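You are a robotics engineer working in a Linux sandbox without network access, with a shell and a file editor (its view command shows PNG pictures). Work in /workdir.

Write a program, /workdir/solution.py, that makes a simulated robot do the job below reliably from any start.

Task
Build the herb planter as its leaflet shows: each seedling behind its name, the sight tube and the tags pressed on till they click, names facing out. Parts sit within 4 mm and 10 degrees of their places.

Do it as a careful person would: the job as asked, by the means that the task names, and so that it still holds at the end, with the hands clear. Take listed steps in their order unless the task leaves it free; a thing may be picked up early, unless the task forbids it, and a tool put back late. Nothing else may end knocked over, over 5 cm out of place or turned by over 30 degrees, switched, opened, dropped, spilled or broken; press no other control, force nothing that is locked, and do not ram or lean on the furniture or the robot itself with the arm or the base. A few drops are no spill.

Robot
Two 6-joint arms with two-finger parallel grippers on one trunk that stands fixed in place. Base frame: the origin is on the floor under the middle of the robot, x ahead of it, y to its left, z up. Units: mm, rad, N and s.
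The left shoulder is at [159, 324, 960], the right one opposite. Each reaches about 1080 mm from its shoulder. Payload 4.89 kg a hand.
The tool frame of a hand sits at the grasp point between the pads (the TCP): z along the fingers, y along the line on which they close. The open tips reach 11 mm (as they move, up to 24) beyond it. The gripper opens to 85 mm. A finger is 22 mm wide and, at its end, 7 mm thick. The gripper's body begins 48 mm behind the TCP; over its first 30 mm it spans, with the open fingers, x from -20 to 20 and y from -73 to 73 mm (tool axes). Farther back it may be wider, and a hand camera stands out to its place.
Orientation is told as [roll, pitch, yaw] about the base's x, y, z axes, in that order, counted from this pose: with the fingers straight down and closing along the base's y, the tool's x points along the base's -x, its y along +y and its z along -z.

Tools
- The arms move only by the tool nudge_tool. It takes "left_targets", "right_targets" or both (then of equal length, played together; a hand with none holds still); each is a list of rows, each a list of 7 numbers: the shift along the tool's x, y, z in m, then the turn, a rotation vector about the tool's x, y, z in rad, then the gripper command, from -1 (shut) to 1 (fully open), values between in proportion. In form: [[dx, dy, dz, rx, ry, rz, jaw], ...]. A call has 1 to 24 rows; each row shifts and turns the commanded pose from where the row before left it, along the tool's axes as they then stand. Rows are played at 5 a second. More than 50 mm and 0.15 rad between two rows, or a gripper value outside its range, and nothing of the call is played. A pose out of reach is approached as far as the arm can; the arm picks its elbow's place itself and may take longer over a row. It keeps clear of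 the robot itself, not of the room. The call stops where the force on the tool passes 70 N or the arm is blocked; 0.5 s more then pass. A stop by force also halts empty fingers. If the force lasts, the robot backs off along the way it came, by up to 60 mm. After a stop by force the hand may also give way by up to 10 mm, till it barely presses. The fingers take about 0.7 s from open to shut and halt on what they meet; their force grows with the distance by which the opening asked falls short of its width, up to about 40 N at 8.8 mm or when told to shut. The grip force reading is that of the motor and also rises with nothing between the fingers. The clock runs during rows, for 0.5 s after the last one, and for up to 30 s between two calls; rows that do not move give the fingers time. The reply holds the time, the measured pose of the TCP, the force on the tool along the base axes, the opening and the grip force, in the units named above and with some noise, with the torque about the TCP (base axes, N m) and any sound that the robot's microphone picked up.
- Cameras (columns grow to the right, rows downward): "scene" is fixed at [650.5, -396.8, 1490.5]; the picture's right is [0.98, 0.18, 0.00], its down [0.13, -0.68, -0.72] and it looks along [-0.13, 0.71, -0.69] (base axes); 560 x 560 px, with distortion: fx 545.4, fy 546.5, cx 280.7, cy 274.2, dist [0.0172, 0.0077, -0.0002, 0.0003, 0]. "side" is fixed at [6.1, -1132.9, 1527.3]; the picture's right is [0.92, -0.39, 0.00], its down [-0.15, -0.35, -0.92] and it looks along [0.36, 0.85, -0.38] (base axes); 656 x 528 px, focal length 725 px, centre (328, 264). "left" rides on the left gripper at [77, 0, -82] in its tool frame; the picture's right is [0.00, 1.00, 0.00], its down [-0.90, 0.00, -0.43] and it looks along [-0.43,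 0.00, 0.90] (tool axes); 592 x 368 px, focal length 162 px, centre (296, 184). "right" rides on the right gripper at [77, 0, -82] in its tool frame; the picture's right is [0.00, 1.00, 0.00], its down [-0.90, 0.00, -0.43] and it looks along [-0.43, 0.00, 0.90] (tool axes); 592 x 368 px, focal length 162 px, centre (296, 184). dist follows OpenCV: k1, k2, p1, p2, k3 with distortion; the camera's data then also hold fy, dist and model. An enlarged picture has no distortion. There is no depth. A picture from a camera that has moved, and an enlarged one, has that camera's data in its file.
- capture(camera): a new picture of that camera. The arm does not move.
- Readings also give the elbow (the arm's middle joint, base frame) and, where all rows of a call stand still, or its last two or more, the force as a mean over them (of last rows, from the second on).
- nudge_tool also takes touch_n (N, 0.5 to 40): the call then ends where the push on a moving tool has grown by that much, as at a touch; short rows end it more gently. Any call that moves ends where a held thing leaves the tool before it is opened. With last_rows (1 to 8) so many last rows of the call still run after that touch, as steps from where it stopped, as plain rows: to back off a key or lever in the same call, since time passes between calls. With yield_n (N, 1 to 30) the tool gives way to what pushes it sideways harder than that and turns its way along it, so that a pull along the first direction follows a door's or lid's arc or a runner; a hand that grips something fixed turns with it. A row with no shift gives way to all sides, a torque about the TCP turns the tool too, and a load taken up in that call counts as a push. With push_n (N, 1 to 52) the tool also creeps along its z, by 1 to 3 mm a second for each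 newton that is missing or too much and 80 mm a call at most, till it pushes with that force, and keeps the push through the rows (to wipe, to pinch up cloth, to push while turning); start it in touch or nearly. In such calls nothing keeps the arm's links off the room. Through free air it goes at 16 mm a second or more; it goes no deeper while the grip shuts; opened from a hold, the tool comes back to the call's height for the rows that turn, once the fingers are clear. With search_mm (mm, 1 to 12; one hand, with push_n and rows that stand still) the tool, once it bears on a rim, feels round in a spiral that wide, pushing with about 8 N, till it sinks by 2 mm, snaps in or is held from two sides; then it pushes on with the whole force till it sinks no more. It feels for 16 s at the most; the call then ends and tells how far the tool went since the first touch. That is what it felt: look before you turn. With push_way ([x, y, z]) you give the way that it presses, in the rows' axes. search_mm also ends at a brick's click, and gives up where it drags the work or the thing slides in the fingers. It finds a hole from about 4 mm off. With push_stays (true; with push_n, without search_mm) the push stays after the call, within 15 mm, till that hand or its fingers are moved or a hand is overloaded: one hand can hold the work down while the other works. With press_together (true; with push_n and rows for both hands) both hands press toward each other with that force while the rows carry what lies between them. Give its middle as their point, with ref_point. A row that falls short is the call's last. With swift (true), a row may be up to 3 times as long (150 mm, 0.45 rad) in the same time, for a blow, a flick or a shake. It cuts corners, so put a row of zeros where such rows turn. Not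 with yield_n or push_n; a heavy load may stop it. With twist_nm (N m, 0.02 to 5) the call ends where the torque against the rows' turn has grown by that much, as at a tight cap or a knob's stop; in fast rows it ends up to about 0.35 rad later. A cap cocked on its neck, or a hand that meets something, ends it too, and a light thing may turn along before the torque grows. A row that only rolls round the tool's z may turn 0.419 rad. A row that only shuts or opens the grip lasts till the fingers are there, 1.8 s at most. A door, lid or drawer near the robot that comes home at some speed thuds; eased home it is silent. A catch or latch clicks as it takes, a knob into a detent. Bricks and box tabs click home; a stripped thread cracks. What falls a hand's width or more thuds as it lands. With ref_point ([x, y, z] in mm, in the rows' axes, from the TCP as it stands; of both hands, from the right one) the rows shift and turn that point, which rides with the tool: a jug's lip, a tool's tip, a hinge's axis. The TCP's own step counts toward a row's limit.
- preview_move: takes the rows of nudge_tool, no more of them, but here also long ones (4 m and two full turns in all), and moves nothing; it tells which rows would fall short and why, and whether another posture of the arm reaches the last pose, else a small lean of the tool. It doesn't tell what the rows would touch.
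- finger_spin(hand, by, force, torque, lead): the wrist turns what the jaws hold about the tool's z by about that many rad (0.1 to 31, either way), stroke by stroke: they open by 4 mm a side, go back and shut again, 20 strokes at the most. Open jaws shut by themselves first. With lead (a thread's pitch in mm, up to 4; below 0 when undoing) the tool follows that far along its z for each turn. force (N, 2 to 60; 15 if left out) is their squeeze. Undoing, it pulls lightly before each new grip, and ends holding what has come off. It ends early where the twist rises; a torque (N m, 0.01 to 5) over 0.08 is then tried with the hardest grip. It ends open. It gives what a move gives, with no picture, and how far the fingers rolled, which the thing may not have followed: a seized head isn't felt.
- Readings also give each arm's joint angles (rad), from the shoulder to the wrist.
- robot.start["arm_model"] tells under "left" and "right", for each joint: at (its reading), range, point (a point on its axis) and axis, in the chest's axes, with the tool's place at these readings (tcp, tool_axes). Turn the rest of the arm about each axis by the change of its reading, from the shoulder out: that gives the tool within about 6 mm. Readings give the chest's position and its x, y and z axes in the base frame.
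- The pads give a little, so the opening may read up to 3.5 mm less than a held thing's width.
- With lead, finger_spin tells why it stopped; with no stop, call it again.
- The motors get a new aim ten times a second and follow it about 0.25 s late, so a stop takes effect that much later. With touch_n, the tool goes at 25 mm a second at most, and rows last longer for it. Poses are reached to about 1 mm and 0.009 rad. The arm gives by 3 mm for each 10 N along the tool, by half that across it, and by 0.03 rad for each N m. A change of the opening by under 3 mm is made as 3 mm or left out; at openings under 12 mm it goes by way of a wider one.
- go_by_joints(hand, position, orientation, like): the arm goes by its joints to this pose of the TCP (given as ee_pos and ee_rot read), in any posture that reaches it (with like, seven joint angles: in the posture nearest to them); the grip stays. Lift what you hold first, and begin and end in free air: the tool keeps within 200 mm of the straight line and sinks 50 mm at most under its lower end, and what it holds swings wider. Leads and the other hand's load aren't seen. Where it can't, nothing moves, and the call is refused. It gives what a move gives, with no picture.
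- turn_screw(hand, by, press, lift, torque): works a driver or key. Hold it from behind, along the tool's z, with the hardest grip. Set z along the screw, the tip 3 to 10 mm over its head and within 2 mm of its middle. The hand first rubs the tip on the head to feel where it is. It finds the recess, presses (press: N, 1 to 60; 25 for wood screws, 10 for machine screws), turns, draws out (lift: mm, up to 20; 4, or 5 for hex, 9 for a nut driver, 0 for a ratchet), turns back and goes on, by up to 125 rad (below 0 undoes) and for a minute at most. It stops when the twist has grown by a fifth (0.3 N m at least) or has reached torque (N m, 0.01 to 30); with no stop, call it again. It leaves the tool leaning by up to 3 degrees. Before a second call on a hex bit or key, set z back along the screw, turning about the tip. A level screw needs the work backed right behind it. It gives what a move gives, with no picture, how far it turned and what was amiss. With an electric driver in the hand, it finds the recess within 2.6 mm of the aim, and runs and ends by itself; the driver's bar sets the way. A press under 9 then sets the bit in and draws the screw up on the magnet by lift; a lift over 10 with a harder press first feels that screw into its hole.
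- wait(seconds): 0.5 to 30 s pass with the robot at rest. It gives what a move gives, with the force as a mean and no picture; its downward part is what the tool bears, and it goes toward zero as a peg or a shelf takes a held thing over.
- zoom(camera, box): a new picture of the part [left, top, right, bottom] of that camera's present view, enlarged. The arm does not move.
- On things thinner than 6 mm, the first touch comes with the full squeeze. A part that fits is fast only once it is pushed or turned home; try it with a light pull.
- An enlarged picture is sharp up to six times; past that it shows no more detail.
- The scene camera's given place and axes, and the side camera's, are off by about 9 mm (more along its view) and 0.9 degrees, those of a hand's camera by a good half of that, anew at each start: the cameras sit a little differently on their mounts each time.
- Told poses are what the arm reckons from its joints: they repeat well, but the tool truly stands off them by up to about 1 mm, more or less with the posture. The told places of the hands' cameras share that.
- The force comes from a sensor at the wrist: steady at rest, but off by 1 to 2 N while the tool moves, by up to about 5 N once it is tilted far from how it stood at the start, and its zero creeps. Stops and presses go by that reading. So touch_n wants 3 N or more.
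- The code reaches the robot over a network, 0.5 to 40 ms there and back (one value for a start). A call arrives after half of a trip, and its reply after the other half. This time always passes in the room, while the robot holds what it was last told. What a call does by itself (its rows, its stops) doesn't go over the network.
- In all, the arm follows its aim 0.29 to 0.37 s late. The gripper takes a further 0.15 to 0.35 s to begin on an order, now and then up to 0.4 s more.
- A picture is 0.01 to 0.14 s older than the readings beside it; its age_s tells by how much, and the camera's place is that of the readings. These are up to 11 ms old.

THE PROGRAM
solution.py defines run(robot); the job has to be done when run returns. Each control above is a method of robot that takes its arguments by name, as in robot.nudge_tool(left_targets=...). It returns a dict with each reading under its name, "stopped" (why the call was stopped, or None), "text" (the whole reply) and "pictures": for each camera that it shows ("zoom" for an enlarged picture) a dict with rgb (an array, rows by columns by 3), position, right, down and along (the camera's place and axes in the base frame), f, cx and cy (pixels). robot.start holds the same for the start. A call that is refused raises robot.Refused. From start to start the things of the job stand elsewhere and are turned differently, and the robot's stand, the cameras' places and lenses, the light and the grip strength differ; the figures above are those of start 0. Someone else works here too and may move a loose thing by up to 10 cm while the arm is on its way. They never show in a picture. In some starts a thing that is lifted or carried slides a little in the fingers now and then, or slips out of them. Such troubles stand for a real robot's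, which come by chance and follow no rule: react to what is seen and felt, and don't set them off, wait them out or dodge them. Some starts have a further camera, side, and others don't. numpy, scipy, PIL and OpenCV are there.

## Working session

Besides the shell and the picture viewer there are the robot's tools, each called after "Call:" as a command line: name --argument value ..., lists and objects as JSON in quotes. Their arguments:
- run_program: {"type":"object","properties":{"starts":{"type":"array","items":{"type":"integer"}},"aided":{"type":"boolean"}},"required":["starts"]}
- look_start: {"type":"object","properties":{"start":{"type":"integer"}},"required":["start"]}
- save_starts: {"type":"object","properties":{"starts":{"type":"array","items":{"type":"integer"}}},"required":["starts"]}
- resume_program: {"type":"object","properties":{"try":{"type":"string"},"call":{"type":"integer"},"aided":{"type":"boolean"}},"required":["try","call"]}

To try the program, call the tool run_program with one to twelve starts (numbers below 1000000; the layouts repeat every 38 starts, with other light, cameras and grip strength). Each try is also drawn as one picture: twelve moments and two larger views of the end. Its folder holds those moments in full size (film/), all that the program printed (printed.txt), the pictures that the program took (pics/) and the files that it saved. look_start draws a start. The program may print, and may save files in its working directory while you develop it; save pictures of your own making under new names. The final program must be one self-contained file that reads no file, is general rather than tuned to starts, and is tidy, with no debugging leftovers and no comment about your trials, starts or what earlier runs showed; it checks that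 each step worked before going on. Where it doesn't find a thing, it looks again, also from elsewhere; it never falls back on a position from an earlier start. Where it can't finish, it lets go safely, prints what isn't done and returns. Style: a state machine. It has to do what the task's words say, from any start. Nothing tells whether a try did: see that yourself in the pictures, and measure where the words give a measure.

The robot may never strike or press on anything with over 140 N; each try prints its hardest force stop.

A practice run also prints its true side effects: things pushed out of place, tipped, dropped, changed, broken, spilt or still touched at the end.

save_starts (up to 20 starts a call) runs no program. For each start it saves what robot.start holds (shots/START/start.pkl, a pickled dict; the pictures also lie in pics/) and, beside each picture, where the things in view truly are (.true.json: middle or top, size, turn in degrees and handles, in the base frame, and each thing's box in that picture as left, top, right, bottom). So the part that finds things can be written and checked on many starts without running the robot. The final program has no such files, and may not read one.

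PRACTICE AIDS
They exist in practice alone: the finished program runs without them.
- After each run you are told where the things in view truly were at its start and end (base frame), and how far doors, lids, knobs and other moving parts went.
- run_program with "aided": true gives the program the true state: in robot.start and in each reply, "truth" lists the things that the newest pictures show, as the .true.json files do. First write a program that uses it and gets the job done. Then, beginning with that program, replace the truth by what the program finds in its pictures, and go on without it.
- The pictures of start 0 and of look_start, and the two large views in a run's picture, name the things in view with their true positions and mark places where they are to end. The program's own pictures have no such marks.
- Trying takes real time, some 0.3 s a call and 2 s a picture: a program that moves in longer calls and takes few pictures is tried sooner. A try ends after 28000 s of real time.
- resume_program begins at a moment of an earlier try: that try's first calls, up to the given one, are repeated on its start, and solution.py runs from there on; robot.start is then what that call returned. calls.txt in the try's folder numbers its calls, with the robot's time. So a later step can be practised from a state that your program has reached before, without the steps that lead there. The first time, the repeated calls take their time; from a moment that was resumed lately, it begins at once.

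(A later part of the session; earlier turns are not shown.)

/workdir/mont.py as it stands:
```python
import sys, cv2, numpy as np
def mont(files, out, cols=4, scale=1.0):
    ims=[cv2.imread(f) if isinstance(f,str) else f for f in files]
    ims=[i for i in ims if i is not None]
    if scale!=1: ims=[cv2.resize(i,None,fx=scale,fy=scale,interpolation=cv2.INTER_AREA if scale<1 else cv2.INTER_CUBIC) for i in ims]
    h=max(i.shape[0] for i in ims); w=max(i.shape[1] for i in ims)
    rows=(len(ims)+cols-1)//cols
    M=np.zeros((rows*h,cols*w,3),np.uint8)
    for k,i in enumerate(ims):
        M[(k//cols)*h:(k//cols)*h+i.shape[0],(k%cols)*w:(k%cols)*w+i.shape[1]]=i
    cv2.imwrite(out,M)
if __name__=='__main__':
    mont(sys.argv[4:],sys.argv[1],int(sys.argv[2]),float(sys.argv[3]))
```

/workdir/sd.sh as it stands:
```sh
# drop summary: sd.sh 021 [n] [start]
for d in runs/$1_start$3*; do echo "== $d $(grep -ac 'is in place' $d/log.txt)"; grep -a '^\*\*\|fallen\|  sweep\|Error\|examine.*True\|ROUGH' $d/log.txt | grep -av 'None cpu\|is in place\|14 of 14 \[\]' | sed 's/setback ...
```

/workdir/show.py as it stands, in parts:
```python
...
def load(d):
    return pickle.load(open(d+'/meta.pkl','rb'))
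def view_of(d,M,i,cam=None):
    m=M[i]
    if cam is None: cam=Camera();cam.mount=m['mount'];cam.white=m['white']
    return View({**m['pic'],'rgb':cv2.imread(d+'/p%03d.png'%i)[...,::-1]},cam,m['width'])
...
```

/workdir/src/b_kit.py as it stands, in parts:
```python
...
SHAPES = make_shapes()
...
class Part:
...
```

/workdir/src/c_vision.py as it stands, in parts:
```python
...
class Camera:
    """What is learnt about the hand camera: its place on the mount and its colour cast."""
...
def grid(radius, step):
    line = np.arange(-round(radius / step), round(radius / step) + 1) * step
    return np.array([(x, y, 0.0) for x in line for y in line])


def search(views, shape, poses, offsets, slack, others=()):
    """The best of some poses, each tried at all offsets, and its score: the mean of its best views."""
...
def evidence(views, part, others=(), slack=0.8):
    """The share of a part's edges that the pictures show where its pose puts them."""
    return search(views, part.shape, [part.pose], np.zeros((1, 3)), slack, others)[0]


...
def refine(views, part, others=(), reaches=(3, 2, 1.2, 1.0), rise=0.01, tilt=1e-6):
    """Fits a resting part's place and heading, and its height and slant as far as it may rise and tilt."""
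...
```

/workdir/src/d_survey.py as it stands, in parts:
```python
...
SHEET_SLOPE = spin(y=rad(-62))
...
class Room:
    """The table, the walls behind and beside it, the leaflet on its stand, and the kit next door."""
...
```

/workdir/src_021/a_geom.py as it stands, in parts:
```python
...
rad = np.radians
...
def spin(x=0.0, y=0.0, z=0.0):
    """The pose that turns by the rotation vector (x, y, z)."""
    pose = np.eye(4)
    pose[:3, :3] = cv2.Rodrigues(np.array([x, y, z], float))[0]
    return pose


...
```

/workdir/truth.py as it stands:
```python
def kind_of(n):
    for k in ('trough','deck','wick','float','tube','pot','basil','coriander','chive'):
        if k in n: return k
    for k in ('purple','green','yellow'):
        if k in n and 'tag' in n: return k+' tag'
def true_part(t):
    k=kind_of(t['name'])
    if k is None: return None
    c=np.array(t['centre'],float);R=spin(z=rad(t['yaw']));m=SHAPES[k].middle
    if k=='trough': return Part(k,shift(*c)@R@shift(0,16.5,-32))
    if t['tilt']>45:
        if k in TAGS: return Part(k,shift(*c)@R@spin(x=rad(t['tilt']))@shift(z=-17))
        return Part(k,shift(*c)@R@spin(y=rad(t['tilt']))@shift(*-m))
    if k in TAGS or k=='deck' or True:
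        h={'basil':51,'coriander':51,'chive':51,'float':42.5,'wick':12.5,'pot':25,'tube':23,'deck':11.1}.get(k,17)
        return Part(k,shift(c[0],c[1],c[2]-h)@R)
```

Call:
run_program --starts '[23,24,25,26,27,28,29,31,37,38,42,43]' --aided true

```text
start 23: the program ran to its end; ended at 1300 s after 962 calls; force stops 0; side effects: none; picture: runs/022_start23/film.png
truly, at the start (base frame, mm): planter trough middle [731.0, 345.0, 772.0], turned -90.0 degrees; planter deck middle [598.0, 298.0, 751.0], turned -84.0 degrees; felt wick middle [863.0, 624.0, 753.0], turned -145.0 degrees; herb pot middle [584.0, 661.0, 765.0], turned 126.0 degrees; basil seedling middle [701.0, 128.0, 791.0], turned -113.0 degrees; felt wick middle [493.0, 434.0, 753.0], turned -67.0 degrees; herb pot middle [792.0, 580.0, 765.0], turned -4.0 degrees; coriander seedling middle [779.0, 172.0, 791.0], turned -76.0 degrees; felt wick middle [533.0, 528.0, 753.0], turned -3.0 degrees; herb pot middle [698.0, 587.0, 765.0], turned -146.0 degrees; chive seedling middle [696.0, 49.0, 791.0], turned -82.0 degrees; water float middle [781.0, 512.0, 783.0], turned -156.0 degrees; purple name tag middle [512.0, 201.0, 757.0], turned -91.0 degrees; green name tag middle [592.0, 121.0, 748.0], turned 110.0 degrees; yellow name tag middle [502.0, 369.0, 757.0], turned -101.0 degrees; sight tube middle [583.0, 541.0, 753.0], turned 97.0 degrees
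truly, at the end (base frame, mm): planter trough middle [730.0, 346.0, 772.0], turned -90.0 degrees; planter deck middle [746.0, 347.0, 809.0], turned -90.0 degrees; felt wick middle [747.0, 309.0, 760.0], turned 113.0 degrees; herb pot middle [746.0, 310.0, 798.0], turned 21.0 degrees; basil seedling middle [747.0, 441.0, 828.0], turned -23.0 degrees; felt wick middle [747.0, 441.0, 760.0], turned -144.0 degrees; herb pot middle [746.0, 376.0, 798.0], turned -34.0 degrees; coriander seedling middle [746.0, 376.0, 828.0], turned 28.0 degrees; felt wick middle [747.0, 374.0, 760.0], turned -3.0 degrees; herb pot middle [746.0, 441.0, 798.0], turned 154.0 degrees; chive seedling middle [745.0, 310.0, 828.0], turned -52.0 degrees; water float middle [747.0, 245.0, 790.0], turned -157.0 degrees; purple name tag middle [692.0, 440.0, 767.0], turned -90.0 degrees; green name tag middle [692.0, 374.0, 767.0], turned -90.0 degrees; yellow name tag middle [692.0, 308.0, 767.0], turned -91.0 degrees; sight tube middle [746.0, 245.0, 835.0], turned -166.0 degrees
done 15 real 1809 cpu 113

start 24: the program ran to its end; ended at 910 s after 679 calls; force stops 0; side effects: none; picture: runs/022_start24/film.png
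truly, at the start (base frame, mm): planter trough middle [708.0, 278.0, 772.0], turned -93.0 degrees; planter deck middle [582.0, 319.0, 751.0], turned -90.0 degrees; felt wick middle [561.0, 486.0, 753.0], turned 58.0 degrees; herb pot middle [775.0, 568.0, 765.0], turned 2.0 degrees; basil seedling middle [597.0, 34.0, 791.0], turned -160.0 degrees; felt wick middle [469.0, 526.0, 753.0], turned 58.0 degrees; herb pot middle [742.0, 475.0, 765.0], turned -110.0 degrees; coriander seedling middle [692.0, 96.0, 791.0], turned 136.0 degrees; felt wick middle [532.0, 53.0, 753.0], turned -139.0 degrees; herb pot middle [680.0, 564.0, 765.0], turned 18.0 degrees; chive seedling middle [666.0, 28.0, 791.0], turned -87.0 degrees; water float middle [482.0, 345.0, 783.0], turned 127.0 degrees; purple name tag middle [480.0, 129.0, 748.0], turned 127.0 degrees; green name tag middle [601.0, 113.0, 757.0], turned -51.0 degrees; yellow name tag middle [481.0, 246.0, 757.0], turned -110.0 degrees; sight tube middle [450.0, 475.0, 763.0], turned -110.0 degrees
truly, at the end (base frame, mm): planter trough middle [708.0, 278.0, 772.0], turned -94.0 degrees; planter deck middle [724.0, 277.0, 809.0], turned -93.0 degrees; felt wick middle [726.0, 305.0, 760.0], turned 19.0 degrees; herb pot middle [722.0, 239.0, 798.0], turned -91.0 degrees; basil seedling middle [729.0, 370.0, 828.0], turned -118.0 degrees; felt wick middle [722.0, 239.0, 760.0], turned 19.0 degrees; herb pot middle [729.0, 371.0, 798.0], turned -127.0 degrees; coriander seedling middle [725.0, 306.0, 828.0], turned -107.0 degrees; felt wick middle [730.0, 371.0, 760.0], turned -138.0 degrees; herb pot middle [725.0, 305.0, 798.0], turned -30.0 degrees; chive seedling middle [722.0, 238.0, 828.0], turned 179.0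 degrees; water float middle [717.0, 176.0, 790.0], turned 108.0 degrees; purple name tag middle [675.0, 375.0, 767.0], turned -94.0 degrees; green name tag middle [671.0, 309.0, 767.0], turned -94.0 degrees; yellow name tag middle [667.0, 243.0, 767.0], turned -94.0 degrees; sight tube middle [718.0, 176.0, 835.0], turned 126.0 degrees
done 15 real 1380 cpu 80

start 25: the program ran to its end; ended at 1113 s after 805 calls; force stops 0; side effects: none; picture: runs/022_start25/film.png
truly, at the start (base frame, mm): planter trough middle [700.0, 331.0, 772.0], turned -94.0 degrees; planter deck middle [573.0, 345.0, 751.0], turned -94.0 degrees; felt wick middle [544.0, 624.0, 753.0], turned 128.0 degrees; herb pot middle [727.0, 630.0, 765.0], turned -90.0 degrees; basil seedling middle [636.0, 51.0, 791.0], turned -68.0 degrees; felt wick middle [740.0, 512.0, 753.0], turned 62.0 degrees; herb pot middle [475.0, 504.0, 765.0], turned 3.0 degrees; coriander seedling middle [650.0, 129.0, 791.0], turned -91.0 degrees; felt wick middle [573.0, 174.0, 753.0], turned -68.0 degrees; herb pot middle [648.0, 550.0, 765.0], turned -48.0 degrees; chive seedling middle [791.0, 62.0, 791.0], turned 128.0 degrees; water float middle [475.0, 360.0, 783.0], turned -100.0 degrees; purple name tag middle [478.0, 142.0, 757.0], turned -115.0 degrees; green name tag middle [566.0, 97.0, 757.0], turned -62.0 degrees; yellow name tag middle [470.0, 245.0, 748.0], turned -86.0 degrees; sight tube middle [553.0, 523.0, 753.0], turned 17.0 degrees
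truly, at the end (base frame, mm): planter trough middle [700.0, 331.0, 772.0], turned -94.0 degrees; planter deck middle [716.0, 330.0, 809.0], turned -94.0 degrees; felt wick middle [713.0, 292.0, 760.0], turned 64.0 degrees; herb pot middle [713.0, 293.0, 798.0], turned 176.0 degrees; basil seedling middle [722.0, 423.0, 828.0], turned 18.0 degrees; felt wick middle [718.0, 358.0, 760.0], turned 6.0 degrees; herb pot middle [722.0, 423.0, 798.0], turned -2.0 degrees; coriander seedling middle [718.0, 358.0, 828.0], turned -35.0 degrees; felt wick middle [723.0, 424.0, 760.0], turned -28.0 degrees; herb pot middle [718.0, 358.0, 798.0], turned -68.0 degrees; chive seedling middle [713.0, 293.0, 828.0], turned 161.0 degrees; water float middle [708.0, 228.0, 790.0], turned -105.0 degrees; purple name tag middle [668.0, 428.0, 767.0], turned -94.0 degrees; green name tag middle [663.0, 362.0, 767.0], turned -94.0 degrees; yellow name tag middle [659.0, 296.0, 767.0], turned -94.0 degrees; sight tube middle [708.0, 229.0, 835.0], turned -125.0 degrees
done 15 real 1655 cpu 96

start 26: the program ran to its end; ended at 1083 s after 769 calls; force stops 0; side effects: none; picture: runs/022_start26/film.png
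truly, at the start (base frame, mm): planter trough middle [717.0, 386.0, 772.0], turned -90.0 degrees; planter deck middle [592.0, 399.0, 751.0], turned -86.0 degrees; felt wick middle [616.0, 659.0, 753.0], turned -165.0 degrees; herb pot middle [618.0, 582.0, 765.0], turned 97.0 degrees; basil seedling middle [620.0, 146.0, 791.0], turned -4.0 degrees; felt wick middle [456.0, 615.0, 753.0], turned -58.0 degrees; herb pot middle [721.0, 623.0, 765.0], turned -92.0 degrees; coriander seedling middle [717.0, 175.0, 791.0], turned -22.0 degrees; felt wick middle [482.0, 534.0, 753.0], turned -152.0 degrees; herb pot middle [871.0, 651.0, 765.0], turned -14.0 degrees; chive seedling middle [637.0, 209.0, 791.0], turned -96.0 degrees; water float middle [545.0, 595.0, 783.0], turned -20.0 degrees; purple name tag middle [472.0, 244.0, 748.0], turned -119.0 degrees; green name tag middle [551.0, 156.0, 757.0], turned -107.0 degrees; yellow name tag middle [486.0, 367.0, 748.0], turned -174.0 degrees; sight tube middle [549.0, 669.0, 753.0], turned -1.0 degrees
truly, at the end (base frame, mm): planter trough middle [717.0, 386.0, 772.0], turned -90.0 degrees; planter deck middle [733.0, 386.0, 809.0], turned -90.0 degrees; felt wick middle [734.0, 348.0, 760.0], turned 154.0 degrees; herb pot middle [734.0, 481.0, 798.0], turned 97.0 degrees; basil seedling middle [734.0, 481.0, 828.0], turned 101.0 degrees; felt wick middle [733.0, 480.0, 760.0], turned -58.0 degrees; herb pot middle [733.0, 414.0, 798.0], turned -137.0 degrees; coriander seedling middle [733.0, 415.0, 828.0], turned 38.0 degrees; felt wick middle [733.0, 415.0, 760.0], turned 158.0 degrees; herb pot middle [733.0, 349.0, 798.0], turned -104.0 degrees; chive seedling middle [733.0, 348.0, 828.0], turned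 -81.0 degrees; water float middle [733.0, 285.0, 790.0], turned -50.0 degrees; purple name tag middle [679.0, 481.0, 767.0], turned -90.0 degrees; green name tag middle [679.0, 415.0, 767.0], turned -90.0 degrees; yellow name tag middle [679.0, 349.0, 767.0], turned -90.0 degrees; sight tube middle [733.0, 284.0, 835.0], turned -156.0 degrees
done 15 real 1556 cpu 94

start 27: the program ran to its end; ended at 894 s after 657 calls; force stops 0; side effects: none; picture: runs/022_start27/film.png
truly, at the start (base frame, mm): planter trough middle [611.0, 442.0, 772.0], turned -89.0 degrees; planter deck middle [471.0, 421.0, 751.0], turned -93.0 degrees; felt wick middle [395.0, 434.0, 753.0], turned 147.0 degrees; herb pot middle [383.0, 583.0, 765.0], turned 0.0 degrees; basil seedling middle [524.0, 187.0, 791.0], turned -116.0 degrees; felt wick middle [464.0, 628.0, 753.0], turned 26.0 degrees; herb pot middle [621.0, 622.0, 765.0], turned 175.0 degrees; coriander seedling middle [651.0, 242.0, 791.0], turned -105.0 degrees; felt wick middle [344.0, 507.0, 753.0], turned -165.0 degrees; herb pot middle [673.0, 749.0, 765.0], turned 133.0 degrees; chive seedling middle [635.0, 131.0, 791.0], turned -90.0 degrees; water float middle [357.0, 705.0, 783.0], turned -77.0 degrees; purple name tag middle [353.0, 267.0, 748.0], turned 47.0 degrees; green name tag middle [442.0, 191.0, 757.0], turned -98.0 degrees; yellow name tag middle [382.0, 344.0, 757.0], turned -101.0 degrees; sight tube middle [504.0, 704.0, 753.0], turned 35.0 degrees
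truly, at the end (base frame, mm): planter trough middle [610.0, 441.0, 772.0], turned -89.0 degrees; planter deck middle [553.0, 441.0, 760.0], turned -91.0 degrees; felt wick middle [625.0, 536.0, 760.0], turned 54.0 degrees; herb pot middle [383.0, 583.0, 765.0], turned 0.0 degrees; basil seedling middle [524.0, 187.0, 791.0], turned -116.0 degrees; felt wick middle [626.0, 470.0, 760.0], turned -22.0 degrees; herb pot middle [621.0, 622.0, 765.0], turned 175.0 degrees; coriander seedling middle [651.0, 242.0, 791.0], turned -105.0 degrees; felt wick middle [627.0, 404.0, 760.0], turned 158.0 degrees; herb pot middle [673.0, 749.0, 765.0], turned 133.0 degrees; chive seedling middle [635.0, 131.0, 791.0], turned -90.0 degrees; water float middle [629.0, 339.0, 790.0], turned -121.0 degrees; purple name tag middle [353.0, 267.0, 748.0], turned 47.0 degrees; green name tag middle [442.0, 191.0, 757.0], turned -98.0 degrees; yellow name tag middle [382.0, 344.0, 757.0], turned -101.0 degrees; sight tube middle [504.0, 704.0, 753.0], turned 35.0 degrees
done 4 real 1236 cpu 136

start 28: the program ran to its end; ended at 1077 s after 769 calls; force stops 0; side effects: none; picture: runs/022_start28/film.png
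truly, at the start (base frame, mm): planter trough middle [646.0, 398.0, 772.0], turned -96.0 degrees; planter deck middle [531.0, 402.0, 751.0], turned -91.0 degrees; felt wick middle [394.0, 580.0, 753.0], turned -178.0 degrees; herb pot middle [778.0, 674.0, 765.0], turned 8.0 degrees; basil seedling middle [541.0, 117.0, 791.0], turned -125.0 degrees; felt wick middle [393.0, 623.0, 753.0], turned 121.0 degrees; herb pot middle [669.0, 600.0, 765.0], turned -81.0 degrees; coriander seedling middle [617.0, 143.0, 791.0], turned -62.0 degrees; felt wick middle [475.0, 594.0, 753.0], turned -128.0 degrees; herb pot middle [546.0, 655.0, 765.0], turned -152.0 degrees; chive seedling middle [789.0, 122.0, 791.0], turned -111.0 degrees; water float middle [411.0, 419.0, 783.0], turned -62.0 degrees; purple name tag middle [414.0, 196.0, 748.0], turned -114.0 degrees; green name tag middle [522.0, 218.0, 757.0], turned -76.0 degrees; yellow name tag middle [437.0, 306.0, 748.0], turned 21.0 degrees; sight tube middle [531.0, 571.0, 753.0], turned -178.0 degrees
truly, at the end (base frame, mm): planter trough middle [646.0, 399.0, 772.0], turned -96.0 degrees; planter deck middle [662.0, 397.0, 809.0], turned -96.0 degrees; felt wick middle [659.0, 359.0, 760.0], turned 150.0 degrees; herb pot middle [659.0, 360.0, 798.0], turned 8.0 degrees; basil seedling middle [673.0, 492.0, 828.0], turned -101.0 degrees; felt wick middle [665.0, 425.0, 760.0], turned 62.0 degrees; herb pot middle [672.0, 491.0, 798.0], turned -85.0 degrees; coriander seedling middle [664.0, 425.0, 828.0], turned 7.0 degrees; felt wick middle [672.0, 490.0, 760.0], turned -133.0 degrees; herb pot middle [664.0, 424.0, 798.0], turned 171.0 degrees; chive seedling middle [660.0, 360.0, 828.0], turned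 -87.0 degrees; water float middle [652.0, 296.0, 790.0], turned -82.0 degrees; purple name tag middle [617.0, 496.0, 767.0], turned -96.0 degrees; green name tag middle [611.0, 430.0, 767.0], turned -96.0 degrees; yellow name tag middle [604.0, 365.0, 767.0], turned -96.0 degrees; sight tube middle [652.0, 295.0, 835.0], turned 168.0 degrees
done 15 real 1479 cpu 79

start 29: the program ran to its end; ended at 1271 s after 912 calls; force stops 0; side effects: none; picture: runs/022_start29/film.png
truly, at the start (base frame, mm): planter trough middle [651.0, 325.0, 772.0], turned -79.0 degrees; planter deck middle [519.0, 345.0, 751.0], turned -90.0 degrees; felt wick middle [427.0, 546.0, 753.0], turned 152.0 degrees; herb pot middle [412.0, 613.0, 765.0], turned 176.0 degrees; basil seedling middle [553.0, 91.0, 791.0], turned -105.0 degrees; felt wick middle [403.0, 406.0, 753.0], turned -71.0 degrees; herb pot middle [441.0, 473.0, 765.0], turned -176.0 degrees; coriander seedling middle [668.0, 125.0, 791.0], turned -100.0 degrees; felt wick middle [615.0, 122.0, 753.0], turned -78.0 degrees; herb pot middle [606.0, 620.0, 765.0], turned -168.0 degrees; chive seedling middle [701.0, 33.0, 791.0], turned -89.0 degrees; water float middle [739.0, 634.0, 783.0], turned -79.0 degrees; purple name tag middle [412.0, 148.0, 748.0], turned 6.0 degrees; green name tag middle [484.0, 84.0, 757.0], turned -98.0 degrees; yellow name tag middle [421.0, 224.0, 748.0], turned 113.0 degrees; sight tube middle [482.0, 564.0, 753.0], turned 98.0 degrees
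truly, at the end (base frame, mm): planter trough middle [651.0, 325.0, 772.0], turned -79.0 degrees; planter deck middle [667.0, 329.0, 809.0], turned -79.0 degrees; felt wick middle [675.0, 291.0, 760.0], turned 124.0 degrees; herb pot middle [660.0, 357.0, 798.0], turned 112.0 degrees; basil seedling middle [650.0, 422.0, 828.0], turned -49.0 degrees; felt wick middle [649.0, 420.0, 760.0], turned -74.0 degrees; herb pot middle [649.0, 422.0, 798.0], turned -180.0 degrees; coriander seedling middle [661.0, 357.0, 828.0], turned -133.0 degrees; felt wick middle [662.0, 356.0, 760.0], turned -56.0 degrees; herb pot middle [675.0, 291.0, 798.0], turned 128.0 degrees; chive seedling middle [676.0, 291.0, 828.0], turned -62.0 degrees; water float middle [687.0, 228.0, 790.0], turned 173.0 degrees; purple name tag middle [595.0, 409.0, 767.0], turned -79.0 degrees; green name tag middle [608.0, 345.0, 767.0], turned -78.0 degrees; yellow name tag middle [621.0, 280.0, 767.0], turned -78.0 degrees; sight tube middle [687.0, 229.0, 835.0], turned -30.0 degrees
done 15 real 1665 cpu 105

start 31: the program ran to its end; ended at 998 s after 706 calls; force stops 0; side effects: none; picture: runs/022_start31/film.png
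truly, at the start (base frame, mm): planter trough middle [731.0, 245.0, 772.0], turned -90.0 degrees; planter deck middle [619.0, 245.0, 751.0], turned -90.0 degrees; felt wick middle [607.0, 424.0, 753.0], turned 74.0 degrees; herb pot middle [612.0, 545.0, 765.0], turned 69.0 degrees; basil seedling middle [676.0, -54.0, 791.0], turned -119.0 degrees; felt wick middle [813.0, 396.0, 753.0], turned 92.0 degrees; herb pot middle [499.0, 464.0, 765.0], turned 147.0 degrees; coriander seedling middle [770.0, 43.0, 791.0], turned -98.0 degrees; felt wick middle [823.0, 328.0, 753.0], turned -12.0 degrees; herb pot middle [726.0, 478.0, 765.0], turned 59.0 degrees; chive seedling middle [840.0, 14.0, 791.0], turned -103.0 degrees; water float middle [478.0, 297.0, 783.0], turned -94.0 degrees; purple name tag middle [535.0, 100.0, 748.0], turned -81.0 degrees; green name tag middle [558.0, -7.0, 748.0], turned 159.0 degrees; yellow name tag middle [493.0, 205.0, 748.0], turned 115.0 degrees; sight tube middle [654.0, 473.0, 763.0], turned -88.0 degrees
truly, at the end (base frame, mm): planter trough middle [731.0, 245.0, 772.0], turned -90.0 degrees; planter deck middle [746.0, 244.0, 809.0], turned -90.0 degrees; felt wick middle [747.0, 207.0, 760.0], turned 60.0 degrees; herb pot middle [746.0, 206.0, 798.0], turned -171.0 degrees; basil seedling middle [747.0, 338.0, 828.0], turned -119.0 degrees; felt wick middle [747.0, 339.0, 760.0], turned 77.0 degrees; herb pot middle [747.0, 338.0, 798.0], turned 117.0 degrees; coriander seedling middle [746.0, 272.0, 828.0], turned -127.0 degrees; felt wick middle [747.0, 273.0, 760.0], turned 6.0 degrees; herb pot middle [746.0, 272.0, 798.0], turned -16.0 degrees; chive seedling middle [745.0, 205.0, 828.0], turned -88.0 degrees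; water float middle [747.0, 142.0, 790.0], turned -109.0 degrees; purple name tag middle [692.0, 339.0, 767.0], turned -90.0 degrees; green name tag middle [692.0, 273.0, 767.0], turned -90.0 degrees; yellow name tag middle [692.0, 207.0, 767.0], turned -90.0 degrees; sight tube middle [746.0, 142.0, 835.0], turned 167.0 degrees
done 15 real 1400 cpu 81

start 37: the program ran to its end; ended at 1277 s after 953 calls; force stops 0; side effects: none; picture: runs/022_start37/film.png
truly, at the start (base frame, mm): planter trough middle [623.0, 289.0, 772.0], turned -89.0 degrees; planter deck middle [514.0, 276.0, 751.0], turned -89.0 degrees; felt wick middle [461.0, 501.0, 753.0], turned -159.0 degrees; herb pot middle [634.0, 574.0, 765.0], turned 161.0 degrees; basil seedling middle [586.0, 10.0, 791.0], turned -87.0 degrees; felt wick middle [412.0, 447.0, 753.0], turned 146.0 degrees; herb pot middle [520.0, 589.0, 765.0], turned -58.0 degrees; coriander seedling middle [566.0, 109.0, 791.0], turned -88.0 degrees; felt wick middle [366.0, 232.0, 753.0], turned -96.0 degrees; herb pot middle [388.0, 553.0, 765.0], turned -23.0 degrees; chive seedling middle [716.0, 12.0, 791.0], turned -63.0 degrees; water float middle [709.0, 370.0, 783.0], turned -95.0 degrees; purple name tag middle [445.0, 178.0, 757.0], turned -94.0 degrees; green name tag middle [477.0, 45.0, 757.0], turned -106.0 degrees; yellow name tag middle [428.0, 341.0, 757.0], turned -81.0 degrees; sight tube middle [610.0, 488.0, 753.0], turned -153.0 degrees
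truly, at the end (base frame, mm): planter trough middle [623.0, 289.0, 772.0], turned -89.0 degrees; planter deck middle [639.0, 290.0, 809.0], turned -88.0 degrees; felt wick middle [640.0, 252.0, 760.0], turned 171.0 degrees; herb pot middle [640.0, 251.0, 798.0], turned 43.0 degrees; basil seedling middle [638.0, 383.0, 828.0], turned -25.0 degrees; felt wick middle [637.0, 384.0, 760.0], turned 114.0 degrees; herb pot middle [639.0, 318.0, 798.0], turned -94.0 degrees; coriander seedling middle [639.0, 318.0, 828.0], turned 4.0 degrees; felt wick middle [638.0, 318.0, 760.0], turned -79.0 degrees; herb pot middle [637.0, 383.0, 798.0], turned -81.0 degrees; chive seedling middle [640.0, 251.0, 828.0], turned -164.0 degrees; water float middle [641.0, 187.0, 790.0], turned -109.0 degrees; purple name tag middle [582.0, 382.0, 767.0], turned -89.0 degrees; green name tag middle [584.0, 317.0, 767.0], turned -88.0 degrees; yellow name tag middle [585.0, 251.0, 767.0], turned -89.0 degrees; sight tube middle [642.0, 188.0, 835.0], turned 152.0 degrees
done 15 real 1729 cpu 125

start 38: the program ran to its end; ended at 1212 s after 866 calls; force stops 0; side effects: none; picture: runs/022_start38/film.png
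truly, at the start (base frame, mm): planter trough middle [756.0, 346.0, 772.0], turned 93.0 degrees; planter deck middle [627.0, 276.0, 751.0], turned -98.0 degrees; felt wick middle [521.0, 595.0, 753.0], turned -142.0 degrees; herb pot middle [835.0, 606.0, 765.0], turned 171.0 degrees; basil seedling middle [646.0, 74.0, 791.0], turned -60.0 degrees; felt wick middle [461.0, 223.0, 753.0], turned 7.0 degrees; herb pot middle [590.0, 589.0, 765.0], turned 0.0 degrees; coriander seedling middle [786.0, 147.0, 791.0], turned -67.0 degrees; felt wick middle [622.0, 514.0, 753.0], turned 158.0 degrees; herb pot middle [519.0, 443.0, 765.0], turned 56.0 degrees; chive seedling middle [853.0, 2.0, 791.0], turned -90.0 degrees; water float middle [759.0, 558.0, 783.0], turned 3.0 degrees; purple name tag middle [498.0, 99.0, 748.0], turned 96.0 degrees; green name tag middle [558.0, 69.0, 748.0], turned 73.0 degrees; yellow name tag middle [500.0, 290.0, 757.0], turned -93.0 degrees; sight tube middle [610.0, 447.0, 763.0], turned -74.0 degrees
truly, at the end (base frame, mm): planter trough middle [756.0, 346.0, 772.0], turned 93.0 degrees; planter deck middle [740.0, 345.0, 809.0], turned 93.0 degrees; felt wick middle [738.0, 383.0, 760.0], turned 173.0 degrees; herb pot middle [739.0, 382.0, 798.0], turned -81.0 degrees; basil seedling middle [746.0, 251.0, 828.0], turned -57.0 degrees; felt wick middle [745.0, 251.0, 760.0], turned 26.0 degrees; herb pot middle [741.0, 317.0, 798.0], turned 33.0 degrees; coriander seedling middle [742.0, 317.0, 828.0], turned -124.0 degrees; felt wick middle [742.0, 317.0, 760.0], turned 71.0 degrees; herb pot middle [746.0, 251.0, 798.0], turned 44.0 degrees; chive seedling middle [739.0, 383.0, 828.0], turned 48.0 degrees; water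 float middle [734.0, 447.0, 790.0], turned -40.0 degrees; purple name tag middle [800.0, 254.0, 767.0], turned 94.0 degrees; green name tag middle [796.0, 320.0, 767.0], turned 93.0 degrees; yellow name tag middle [792.0, 386.0, 767.0], turned 93.0 degrees; sight tube middle [734.0, 447.0, 835.0], turned 4.0 degrees
done 15 real 1642 cpu 102

start 42: the program ran to its end; ended at 1693 s after 1141 calls; force stops 0; side effects: none; picture: runs/022_start42/film.png
truly, at the start (base frame, mm): planter trough middle [619.0, 378.0, 772.0], turned -90.0 degrees; planter deck middle [519.0, 395.0, 751.0], turned -90.0 degrees; felt wick middle [452.0, 511.0, 753.0], turned -114.0 degrees; herb pot middle [747.0, 646.0, 765.0], turned 32.0 degrees; basil seedling middle [609.0, 146.0, 791.0], turned -82.0 degrees; felt wick middle [446.0, 454.0, 753.0], turned 79.0 degrees; herb pot middle [546.0, 648.0, 765.0], turned 31.0 degrees; coriander seedling middle [682.0, 183.0, 791.0], turned -81.0 degrees; felt wick middle [436.0, 260.0, 753.0], turned -17.0 degrees; herb pot middle [651.0, 626.0, 765.0], turned -120.0 degrees; chive seedling middle [696.0, 81.0, 791.0], turned -90.0 degrees; water float middle [394.0, 469.0, 783.0], turned 99.0 degrees; purple name tag middle [409.0, 187.0, 748.0], turned -18.0 degrees; green name tag middle [530.0, 195.0, 757.0], turned -61.0 degrees; yellow name tag middle [441.0, 375.0, 748.0], turned 2.0 degrees; sight tube middle [447.0, 598.0, 753.0], turned -63.0 degrees
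truly, at the end (base frame, mm): planter trough middle [619.0, 378.0, 772.0], turned -90.0 degrees; planter deck middle [519.0, 395.0, 751.0], turned -90.0 degrees; felt wick middle [635.0, 406.0, 760.0], turned -127.0 degrees; herb pot middle [747.0, 646.0, 765.0], turned 32.0 degrees; basil seedling middle [609.0, 146.0, 791.0], turned -82.0 degrees; felt wick middle [635.0, 340.0, 760.0], turned 67.0 degrees; herb pot middle [546.0, 648.0, 765.0], turned 31.0 degrees; coriander seedling middle [682.0, 183.0, 791.0], turned -81.0 degrees; felt wick middle [634.0, 472.0, 760.0], turned -92.0 degrees; herb pot middle [651.0, 626.0, 765.0], turned -120.0 degrees; chive seedling middle [696.0, 81.0, 791.0], turned -90.0 degrees; water float middle [636.0, 276.0, 790.0], turned 70.0 degrees; purple name tag middle [409.0, 187.0, 748.0], turned -18.0 degrees; green name tag middle [530.0, 195.0, 757.0], turned -61.0 degrees; yellow name tag middle [441.0, 375.0, 748.0], turned 2.0 degrees; sight tube middle [447.0, 598.0, 753.0], turned -63.0 degrees
done 4 real 2000 cpu 169

start 43: the program ran to its end; ended at 1194 s after 817 calls; force stops 0; side effects: none; picture: runs/022_start43/film.png
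truly, at the start (base frame, mm): planter trough middle [626.0, 384.0, 772.0], turned -88.0 degrees; planter deck middle [519.0, 345.0, 751.0], turned -90.0 degrees; felt wick middle [600.0, 639.0, 753.0], turned -175.0 degrees; herb pot middle [760.0, 598.0, 765.0], turned -19.0 degrees; basil seedling middle [592.0, 38.0, 791.0], turned -156.0 degrees; felt wick middle [415.0, 93.0, 753.0], turned -92.0 degrees; herb pot middle [680.0, 573.0, 765.0], turned -90.0 degrees; coriander seedling middle [660.0, 155.0, 791.0], turned -101.0 degrees; felt wick middle [394.0, 515.0, 753.0], turned 169.0 degrees; herb pot middle [536.0, 608.0, 765.0], turned 67.0 degrees; chive seedling middle [589.0, 165.0, 791.0], turned -102.0 degrees; water float middle [457.0, 601.0, 783.0], turned 164.0 degrees; purple name tag middle [453.0, 220.0, 757.0], turned -110.0 degrees; green name tag middle [517.0, 106.0, 757.0], turned -116.0 degrees; yellow name tag middle [407.0, 305.0, 748.0], turned -130.0 degrees; sight tube middle [493.0, 523.0, 753.0], turned -35.0 degrees
truly, at the end (base frame, mm): planter trough middle [626.0, 384.0, 772.0], turned -88.0 degrees; planter deck middle [642.0, 384.0, 809.0], turned -88.0 degrees; felt wick middle [643.0, 346.0, 760.0], turned -110.0 degrees; herb pot middle [643.0, 346.0, 798.0], turned -137.0 degrees; basil seedling middle [641.0, 478.0, 828.0], turned -64.0 degrees; felt wick middle [639.0, 479.0, 760.0], turned -125.0 degrees; herb pot middle [640.0, 477.0, 798.0], turned -88.0 degrees; coriander seedling middle [642.0, 411.0, 828.0], turned -39.0 degrees; felt wick middle [641.0, 412.0, 760.0], turned 121.0 degrees; herb pot middle [641.0, 411.0, 798.0], turned 54.0 degrees; chive seedling middle [642.0, 346.0, 828.0], turned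 -85.0 degrees; water float middle [646.0, 282.0, 790.0], turned 121.0 degrees; purple name tag middle [584.0, 477.0, 767.0], turned -88.0 degrees; green name tag middle [586.0, 411.0, 767.0], turned -88.0 degrees; yellow name tag middle [588.0, 345.0, 767.0], turned -88.0 degrees; sight tube middle [645.0, 282.0, 835.0], turned 153.0 degrees
done 15 real 1632 cpu 103
```

```bash
cd /workdir; bash sd.sh 022 12 | cut -c1-150
```

```text
== runs/022_start23 15
  sweep 14 of 14 [('purple tag', 0.63, [510.0, 201.0, 757.0]), ('yellow tag', 0.45, [501.0, 369.0, 757.0])]
  examine p17 purple tag True 0.80 [511. 201. 757.] err [-1.2 -0.1 -0.1] a180.0
  fallen? p18..21 yellow tag [501. 369.] 0.61 at [501. 370. 757.] tilt 0 err [-0.7  0.6  0.2] a179.6 cpu 3
miss wick
miss wick
miss wick
miss wick
miss wick
miss wick
379 s insert: the wick doesn't go home
  sweep [] []
1291 s the planter is built
== runs/022_start24 15
  sweep 14 of 14 [('yellow tag', 0.65, [481.0, 246.0, 759.0])]
  examine p17 yellow tag True 0.71 [481. 246. 759.] err [0.2 0.4 2.1] a179.9
903 s the planter is built
== runs/022_start25 15
928 s grasp: the yellow tag slipped
  sweep ['yellow tag'] [('yellow tag', 0.71, [499.0, 245.0, 749.0])]
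1105 s the planter is built
== runs/022_start26 15
1074 s the planter is built
== runs/022_start27 4
  sweep 14 of 14 [('yellow tag', 0.52, [382.0, 343.0, 757.0])]
  examine p17 yellow tag True 0.75 [382. 344. 758.] err [ 0.1 -0.3  0.8] a179.6
442 s release: the deck isn't seen in its place
  sweep [] []
497 s choose: no way to take the deck
  sweep [] []
562 s choose: no way to take the deck
  sweep [] []
625 s choose: no way to take the deck
  sweep [] []
687 s choose: no way to take the deck
  sweep [] []
== runs/022_start28 15
1069 s the planter is built
== runs/022_start29 15
miss wick
354 s grasp: the deck isn't seen in the fingers
  sweep [] []
443 s approach: the deck isn't where it was
  sweep [] []
1263 s the planter is built
== runs/022_start31 15
990 s the planter is built
== runs/022_start37 15
  sweep 14 of 14 [('purple tag', 0.63, [445.0, 178.0, 757.0]), ('yellow tag', 0.49, [428.0, 341.0, 757.0])]
  examine p17 purple tag True 0.83 [445. 178. 757.] err [ 0.2  0.5 -0.3] a179.5
  examine p21 yellow tag True 0.77 [428. 341. 757.] err [0.1 0.2 0.2] a180.0
216 s grasp: the fingers closed to 16 mm
  sweep [] []
miss wick
miss wick
miss wick
miss wick
430 s insert: the wick doesn't go home
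  sweep [] []
miss wick
== runs/022_start38 15
514 s grasp: the pot slipped
  sweep ['pot'] [('pot', 0.92, [621.0, 531.0, 764.0])]
1204 s the planter is built
== runs/022_start42 4
  sweep 13 of 14 [('yellow tag', 0.65, [440.0, 375.0, 749.0])]
  examine p17 yellow tag True 0.82 [440. 376. 749.] err [-0.9  0.6  0.8] a1.0
358 s choose: no way to take the deck
  sweep ['coriander'] [('coriander', 0.5, [334.0, 85.0, 758.0])]
  fallen? p54..57 coriander [635. 276.] 0.88 at [681. 183. 768.] tilt 0 err [-1.1 -0.4  0.1] cpu 1
578 s choose: no way to take the deck
  sweep ['coriander'] []
  fallen? p74..77 coriander [635. 276.] 0.89 at [681. 183. 768.] tilt 0 err [-1.1 -0.1  0.5] cpu 1
760 s choose: no way to take the deck
  sweep ['coriander'] []
  fallen? p94..97 coriander [635. 276.] 0.88 at [681. 183. 768.] tilt 0 err [-1.1 -0.   0.4] cpu 1
945 s choose: no way to take the deck
== runs/022_start43 15
  sweep 14 of 14 [('green tag', 0.63, [517.0, 106.0, 757.0]), ('wick', 0.62, [416.0, 93.0, 753.0]), ('yellow tag', 0.57,
  examine p17 green tag True 0.72 [518. 106. 757.] err [ 0.6 -0.4  0.4] a179.4
  examine p21 wick True 0.95 [415.  93. 752.] err [ 0.5  0.4 -0.8]
  fallen? p22..25 purple tag [408. 306.] 0.79 at [454. 220. 758.] tilt 1 err [0.9 0.4 0.8] a0.9 cpu 5
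  examine p25 yellow tag True 0.85 [408. 306. 748.] err [ 0.9  0.7 -0.3] a1.0
1186 s the planter is built
```

```bash
cd /workdir && grep -a -A24 "float is in place" runs/022_start27/log.txt | cut -c1-170; echo; grep -a -A12 "float is in place" runs/022_start29/log.txt | cut -c1-170; head -4 runs/022_start42/log.txt | cut -c1-200
```

```text
** 350 s the float is in place
  plan #248 deck [470. 421.] final tilt 0>0 open 84 merit 7.4 cpu 0.0
     p42 track deck 0.77 moved [ 0.   0.2 -0. ] err [-0.7  0.  -0. ] a0.1
     p43 track deck 0.84 moved [-0.1 -0.1 -0. ] err [-0.8 -0.1 -0. ] a0.1
     p44 in_hand 0.89 d [ 0.1 -0.1 -0.4] [ 0.   0.1 -0. ] y-0.1 w61.5 err [-0.4  0.9 -0.7] a0.2
     p45 in_hand 0.90 d [0. 0. 0.] [-0.  -0.1 -0. ] y-0.0 w61.5 err [-0.3  0.2 -1.2] a0.3
     p46 track trough 0.94 moved [-0.4  0.2 -0. ] err [-1.1 -0.5 -0.1] a0.5
     #274 {} the held thing left the tool [] off [-26.4  -1.3  62.4] F [-0.5, 0.5, 0.0] w 27.5
     p47 track deck 0.30 moved [0. 0. 0.] err [73.4  0.7 49. ] a2.5
     p47 track trough 0.61 moved [0.1 2.6 0. ] err [ 0.   3.1 -0.1] a0.1
     p47 track deck 0.30 moved [0. 0. 0.] err [73.5  0.5 49. ] a2.2
     p48 track deck 0.23 moved [0. 0. 0.] err [73.5  0.5 49. ] a2.2
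     p48 track trough 0.65 moved [-0.2  0.4  0. ] err [-0.1  0.6 -0.1] a0.2
     p48 track deck 0.27 moved [0. 0. 0.] err [73.3  0.9 49. ] a2.2
     p49 track deck 0.35 moved [0. 0. 0.] err [73.3  0.9 49. ] a2.2
     p49 track trough 0.62 moved [ 0.1 -0.9  0. ] err [-0.1 -0.2 -0.1] a0.3
     p49 track deck 0.36 moved [0. 0. 0.] err [73.4  0.1 49. ] a2.3
     p50 track deck 0.28 moved [0. 0. 0.] err [73.4  0.1 49. ] a2.3
     p50 track trough 0.53 moved [-0.2  0.3  0. ] err [-0.3  0.2 -0.1] a0.2
     p50 track deck 0.28 moved [0. 0. 0.] err [73.2  0.5 49. ] a2.2
     p51 track deck 0.32 moved [0. 0. 0.] err [73.2  0.5 49. ] a2.2
     p51 track trough 0.65 moved [ 0.2  0.2 -0. ] err [-0.1  0.4 -0.1] a0.2
     p51 track deck 0.31 moved [0. 0. 0.] err [73.4  0.7 49. ] a2.2
** 442 s setback in release: the deck isn't seen in its place
  sweep [] []

** 330 s the float is in place
  plan #236 deck [519. 345.] final tilt 0>0 open 84 merit 7.3 cpu 0.0
     p40 track deck 0.79 moved [ 0.2 -0.1 -0. ] err [-0.2  0.3  0.2] a0.0
     p41 track deck 0.55 moved [-1.2  3.9  0. ] err [-0.4 64.1  0.2] a0.2
     p42 in_hand NONE 0.25 err [-0.7 60.6 -1.5] a0.2
     hidden? deck False
** 354 s setback in grasp: the deck isn't seen in the fingers
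     #259 {'touch_n': 3} TOUCH [] off [-148.7   17.   -58.2] F [0.6, 0.4, -0.7] w 62.0
  sweep [] []
  plan #310 deck [518. 351.] final tilt 0>0 open 84 merit 7.3 cpu 0.0
     p51 track deck 0.39 moved [0. 0. 0.] err [-0.8 65.7  0.2] a0.0
     hidden? deck False
** 443 s setback in approach: the deck isn't where it was
  sweep 13 of 14 [('yellow tag', 0.65, [440.0, 375.0, 749.0])]
  room 333.0 732.0 740.5 [642.5 354.4] 2.5 mount [ 2.4 -1.7 10. ] [ 0.43  0.18 -0.46] missing ['coriander', 'yellow tag']
  fallen? p14..17 coriander [440. 375.] None cpu 0
  examine p17 yellow tag True 0.82 [440. 376. 749.] err [-0.9  0.6  0.8] a1.0
```

```bash
cd /workdir && cat > t_lf.py <<'EOF'
import sys,time
from multiprocessing import Pool
exec(open('show.py').read().split("if __name__")[0])
def one(d):
    M=load(d);cam=Camera();cam.white=M[1]['white'];k=14;cam.mount=M[k]['mount']
    views=[view_of(d,M,i,cam) for i in range(0,9)]
    room=Room(*M[k]['room'][:3]);L=M[k]['room'][3];fixed=[Part(*p) for p in M[k]['parts'] if p[0] in('trough','deck')]
    sh=SHAPES['leaflet'];poses=[room.leaflet @ spin(z=rad(a)) @ SHEET_SLOPE for a in range(-6, 7, 2)]
    G=grid(90,5);near=np.abs(G[:,0]-5)<=25;s='%s rec %s'%(d[5:],(L[:2,3]-room.leaflet[:2,3]).round())
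    for g in (G[near],G[np.abs(G[:,0]-5)>=45]):
        sc,pose=search(views,sh,poses,g,4.0);p=Part('leaflet',pose);refine(views,p,(),(6,4,2.5,1.6))
        s+=' | %s %.2f m%.2f e%.2f'%((p.pose[:2,3]-room.leaflet[:2,3]).round(),sc,evidence(views,p,(),2.0),evidence(views,p))
    return s
if __name__=='__main__':
    ds=[d for r in sys.argv[1:] for d in sorted(glob.glob('runs/'+r+'*')) if len(load(d))>15 and load(d)[14]['parts']]
    with Pool(2) as p:
        for l in p.imap(one,ds): print(l,flush=True)
EOF
OMP_NUM_THREADS=1 python3 t_lf.py 022 021 020; python3 show.py 022_42 5 6 7 8 raw cols=2 scale=0.9
```

```text
022_start23 rec [21. 19.] | [21. 18.] 0.57 m0.36 e0.57 | [-87.  55.] 0.36 m0.22 e0.53
022_start24 rec [3. 7.] | [3. 7.] 0.64 m0.53 e0.71 | [-70.  60.] 0.34 m0.22 e0.42
022_start25 rec [-4. 10.] | [-4. 10.] 0.68 m0.55 e0.71 | [-80. -10.] 0.27 m0.21 e0.34
022_start26 rec [  1. -39.] | [  1. -39.] 0.71 m0.63 e0.67 | [84. 95.] 0.24 m0.11 e0.21
022_start27 rec [-0.  5.] | [-0.  5.] 0.73 m0.62 e0.75 | [-78.  70.] 0.26 m0.22 e0.43
022_start28 rec [23. 25.] | [23. 25.] 0.46 m0.29 e0.54 | [-71.  43.] 0.34 m0.25 e0.68
022_start29 rec [12. -4.] | [12. -4.] 0.61 m0.47 e0.60 | [-82.  24.] 0.25 m0.17 e0.33
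022_start31 rec [13. 43.] | [13. 43.] 0.63 m0.52 e0.63 | [-90. -72.] 0.24 m0.14 e0.36
022_start37 rec [3. 3.] | [3. 3.] 0.82 m0.63 e0.82 | [ 93. -78.] 0.29 m0.23 e0.35
022_start38 rec [-4. 46.] | [-4. 46.] 0.87 m0.73 e0.82 | [ 84. -27.] 0.26 m0.18 e0.29
022_start42 rec [-90. -33.] | [ 10. -52.] 0.27 m0.19 e0.51 | [-90. -33.] 0.29 m0.18 e0.31
022_start43 rec [ -2. -21.] | [ -2. -21.] 0.31 m0.18 e0.50 | [ 90. -61.] 0.28 m0.14 e0.30
021_start10 rec [ 3. 33.] | [ 3. 33.] 0.83 m0.70 e0.80 | [-87.  60.] 0.33 m0.25 e0.68
021_start11 rec [11. 24.] | [11. 24.] 0.85 m0.78 e0.82 | [-71. -29.] 0.26 m0.21 e0.43
021_start16 rec [-7. 34.] | [-7. 34.] 0.44 m0.27 e0.57 | [ 80. -37.] 0.34 m0.21 e0.33
021_start17 rec [  9. -17.] | [  9. -17.] 0.64 m0.54 e0.66 | [-84.  66.] 0.24 m0.17 e0.36
021_start18 rec [1. 6.] | [1. 6.] 0.84 m0.76 e0.85 | [-68.  55.] 0.24 m0.19 e0.36
021_start20 rec [-15.  25.] | [-15.  25.] 0.40 m0.26 e0.58 | [ 74. -47.] 0.32 m0.18 e0.34
021_start21 rec [1. 6.] | [1. 6.] 0.68 m0.59 e0.63 | [ 86. -55.] 0.23 m0.14 e0.19
021_start22 rec [-1. -2.] | [-1. -2.] 0.45 m0.37 e0.55 | [ 87. -82.] 0.33 m0.18 e0.26
021_start4 rec [  1. -52.] | [  1. -52.] 0.37 m0.24 e0.52 | [80. 40.] 0.27 m0.16 e0.24
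021_start5 rec [ -3. -20.] | [ -3. -20.] 0.46 m0.40 e0.60 | [ 87. -75.] 0.36 m0.16 e0.32
021_start9 rec [  9. -31.] | [  9. -31.] 0.62 m0.51 e0.64 | [-86.  33.] 0.32 m0.25 e0.49
020_start0 rec [-4. 44.] | [-4. 44.] 0.89 m0.73 e0.81 | [ 83. -26.] 0.38 m0.20 e0.27
020_start14 rec [  4. -12.] | [  4. -12.] 0.83 m0.70 e0.82 | [-94. -85.] 0.22 m0.14 e0.34
020_start2 rec [ 0. -3.] | [ 0. -3.] 0.46 m0.33 e0.57 | [ 92. -84.] 0.39 m0.26 e0.37
020_start3 rec [  0. -25.] | [  0. -25.] 0.62 m0.46 e0.66 | [ 90. -59.] 0.36 m0.23 e0.31
020_start30 rec [1. 7.] | [1. 7.] 0.72 m0.64 e0.68 | [-91.  -9.] 0.25 m0.16 e0.35
020_start32 rec [18.  3.] | [18.  3.] 0.52 m0.43 e0.56 | [-72.  59.] 0.35 m0.16 e0.32
020_start33 rec [ 5. 11.] | [ 5. 11.] 0.80 m0.76 e0.80 | [-91.  39.] 0.27 m0.17 e0.26
020_start34 rec [-10. -14.] | [-10. -14.] 0.83 m0.63 e0.74 | [ 77. -32.] 0.37 m0.21 e0.30
020_start36 rec [3. 1.] | [3. 1.] 0.67 m0.61 e0.68 | [-74.  41.] 0.27 m0.20 e0.38
020_start6 rec [ 3. 42.] | [ 3. 42.] 0.72 m0.68 e0.74 | [-76.  46.] 0.28 m0.21 e0.42
020_start7 rec [1. 6.] | [1. 6.] 0.69 m0.53 e0.65 | [ 86. -39.] 0.27 m0.15 e0.25
020_start8 rec [4. 6.] | [4. 6.] 0.70 m0.63 e0.71 | [-92.  44.] 0.30 m0.21 e0.46
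```

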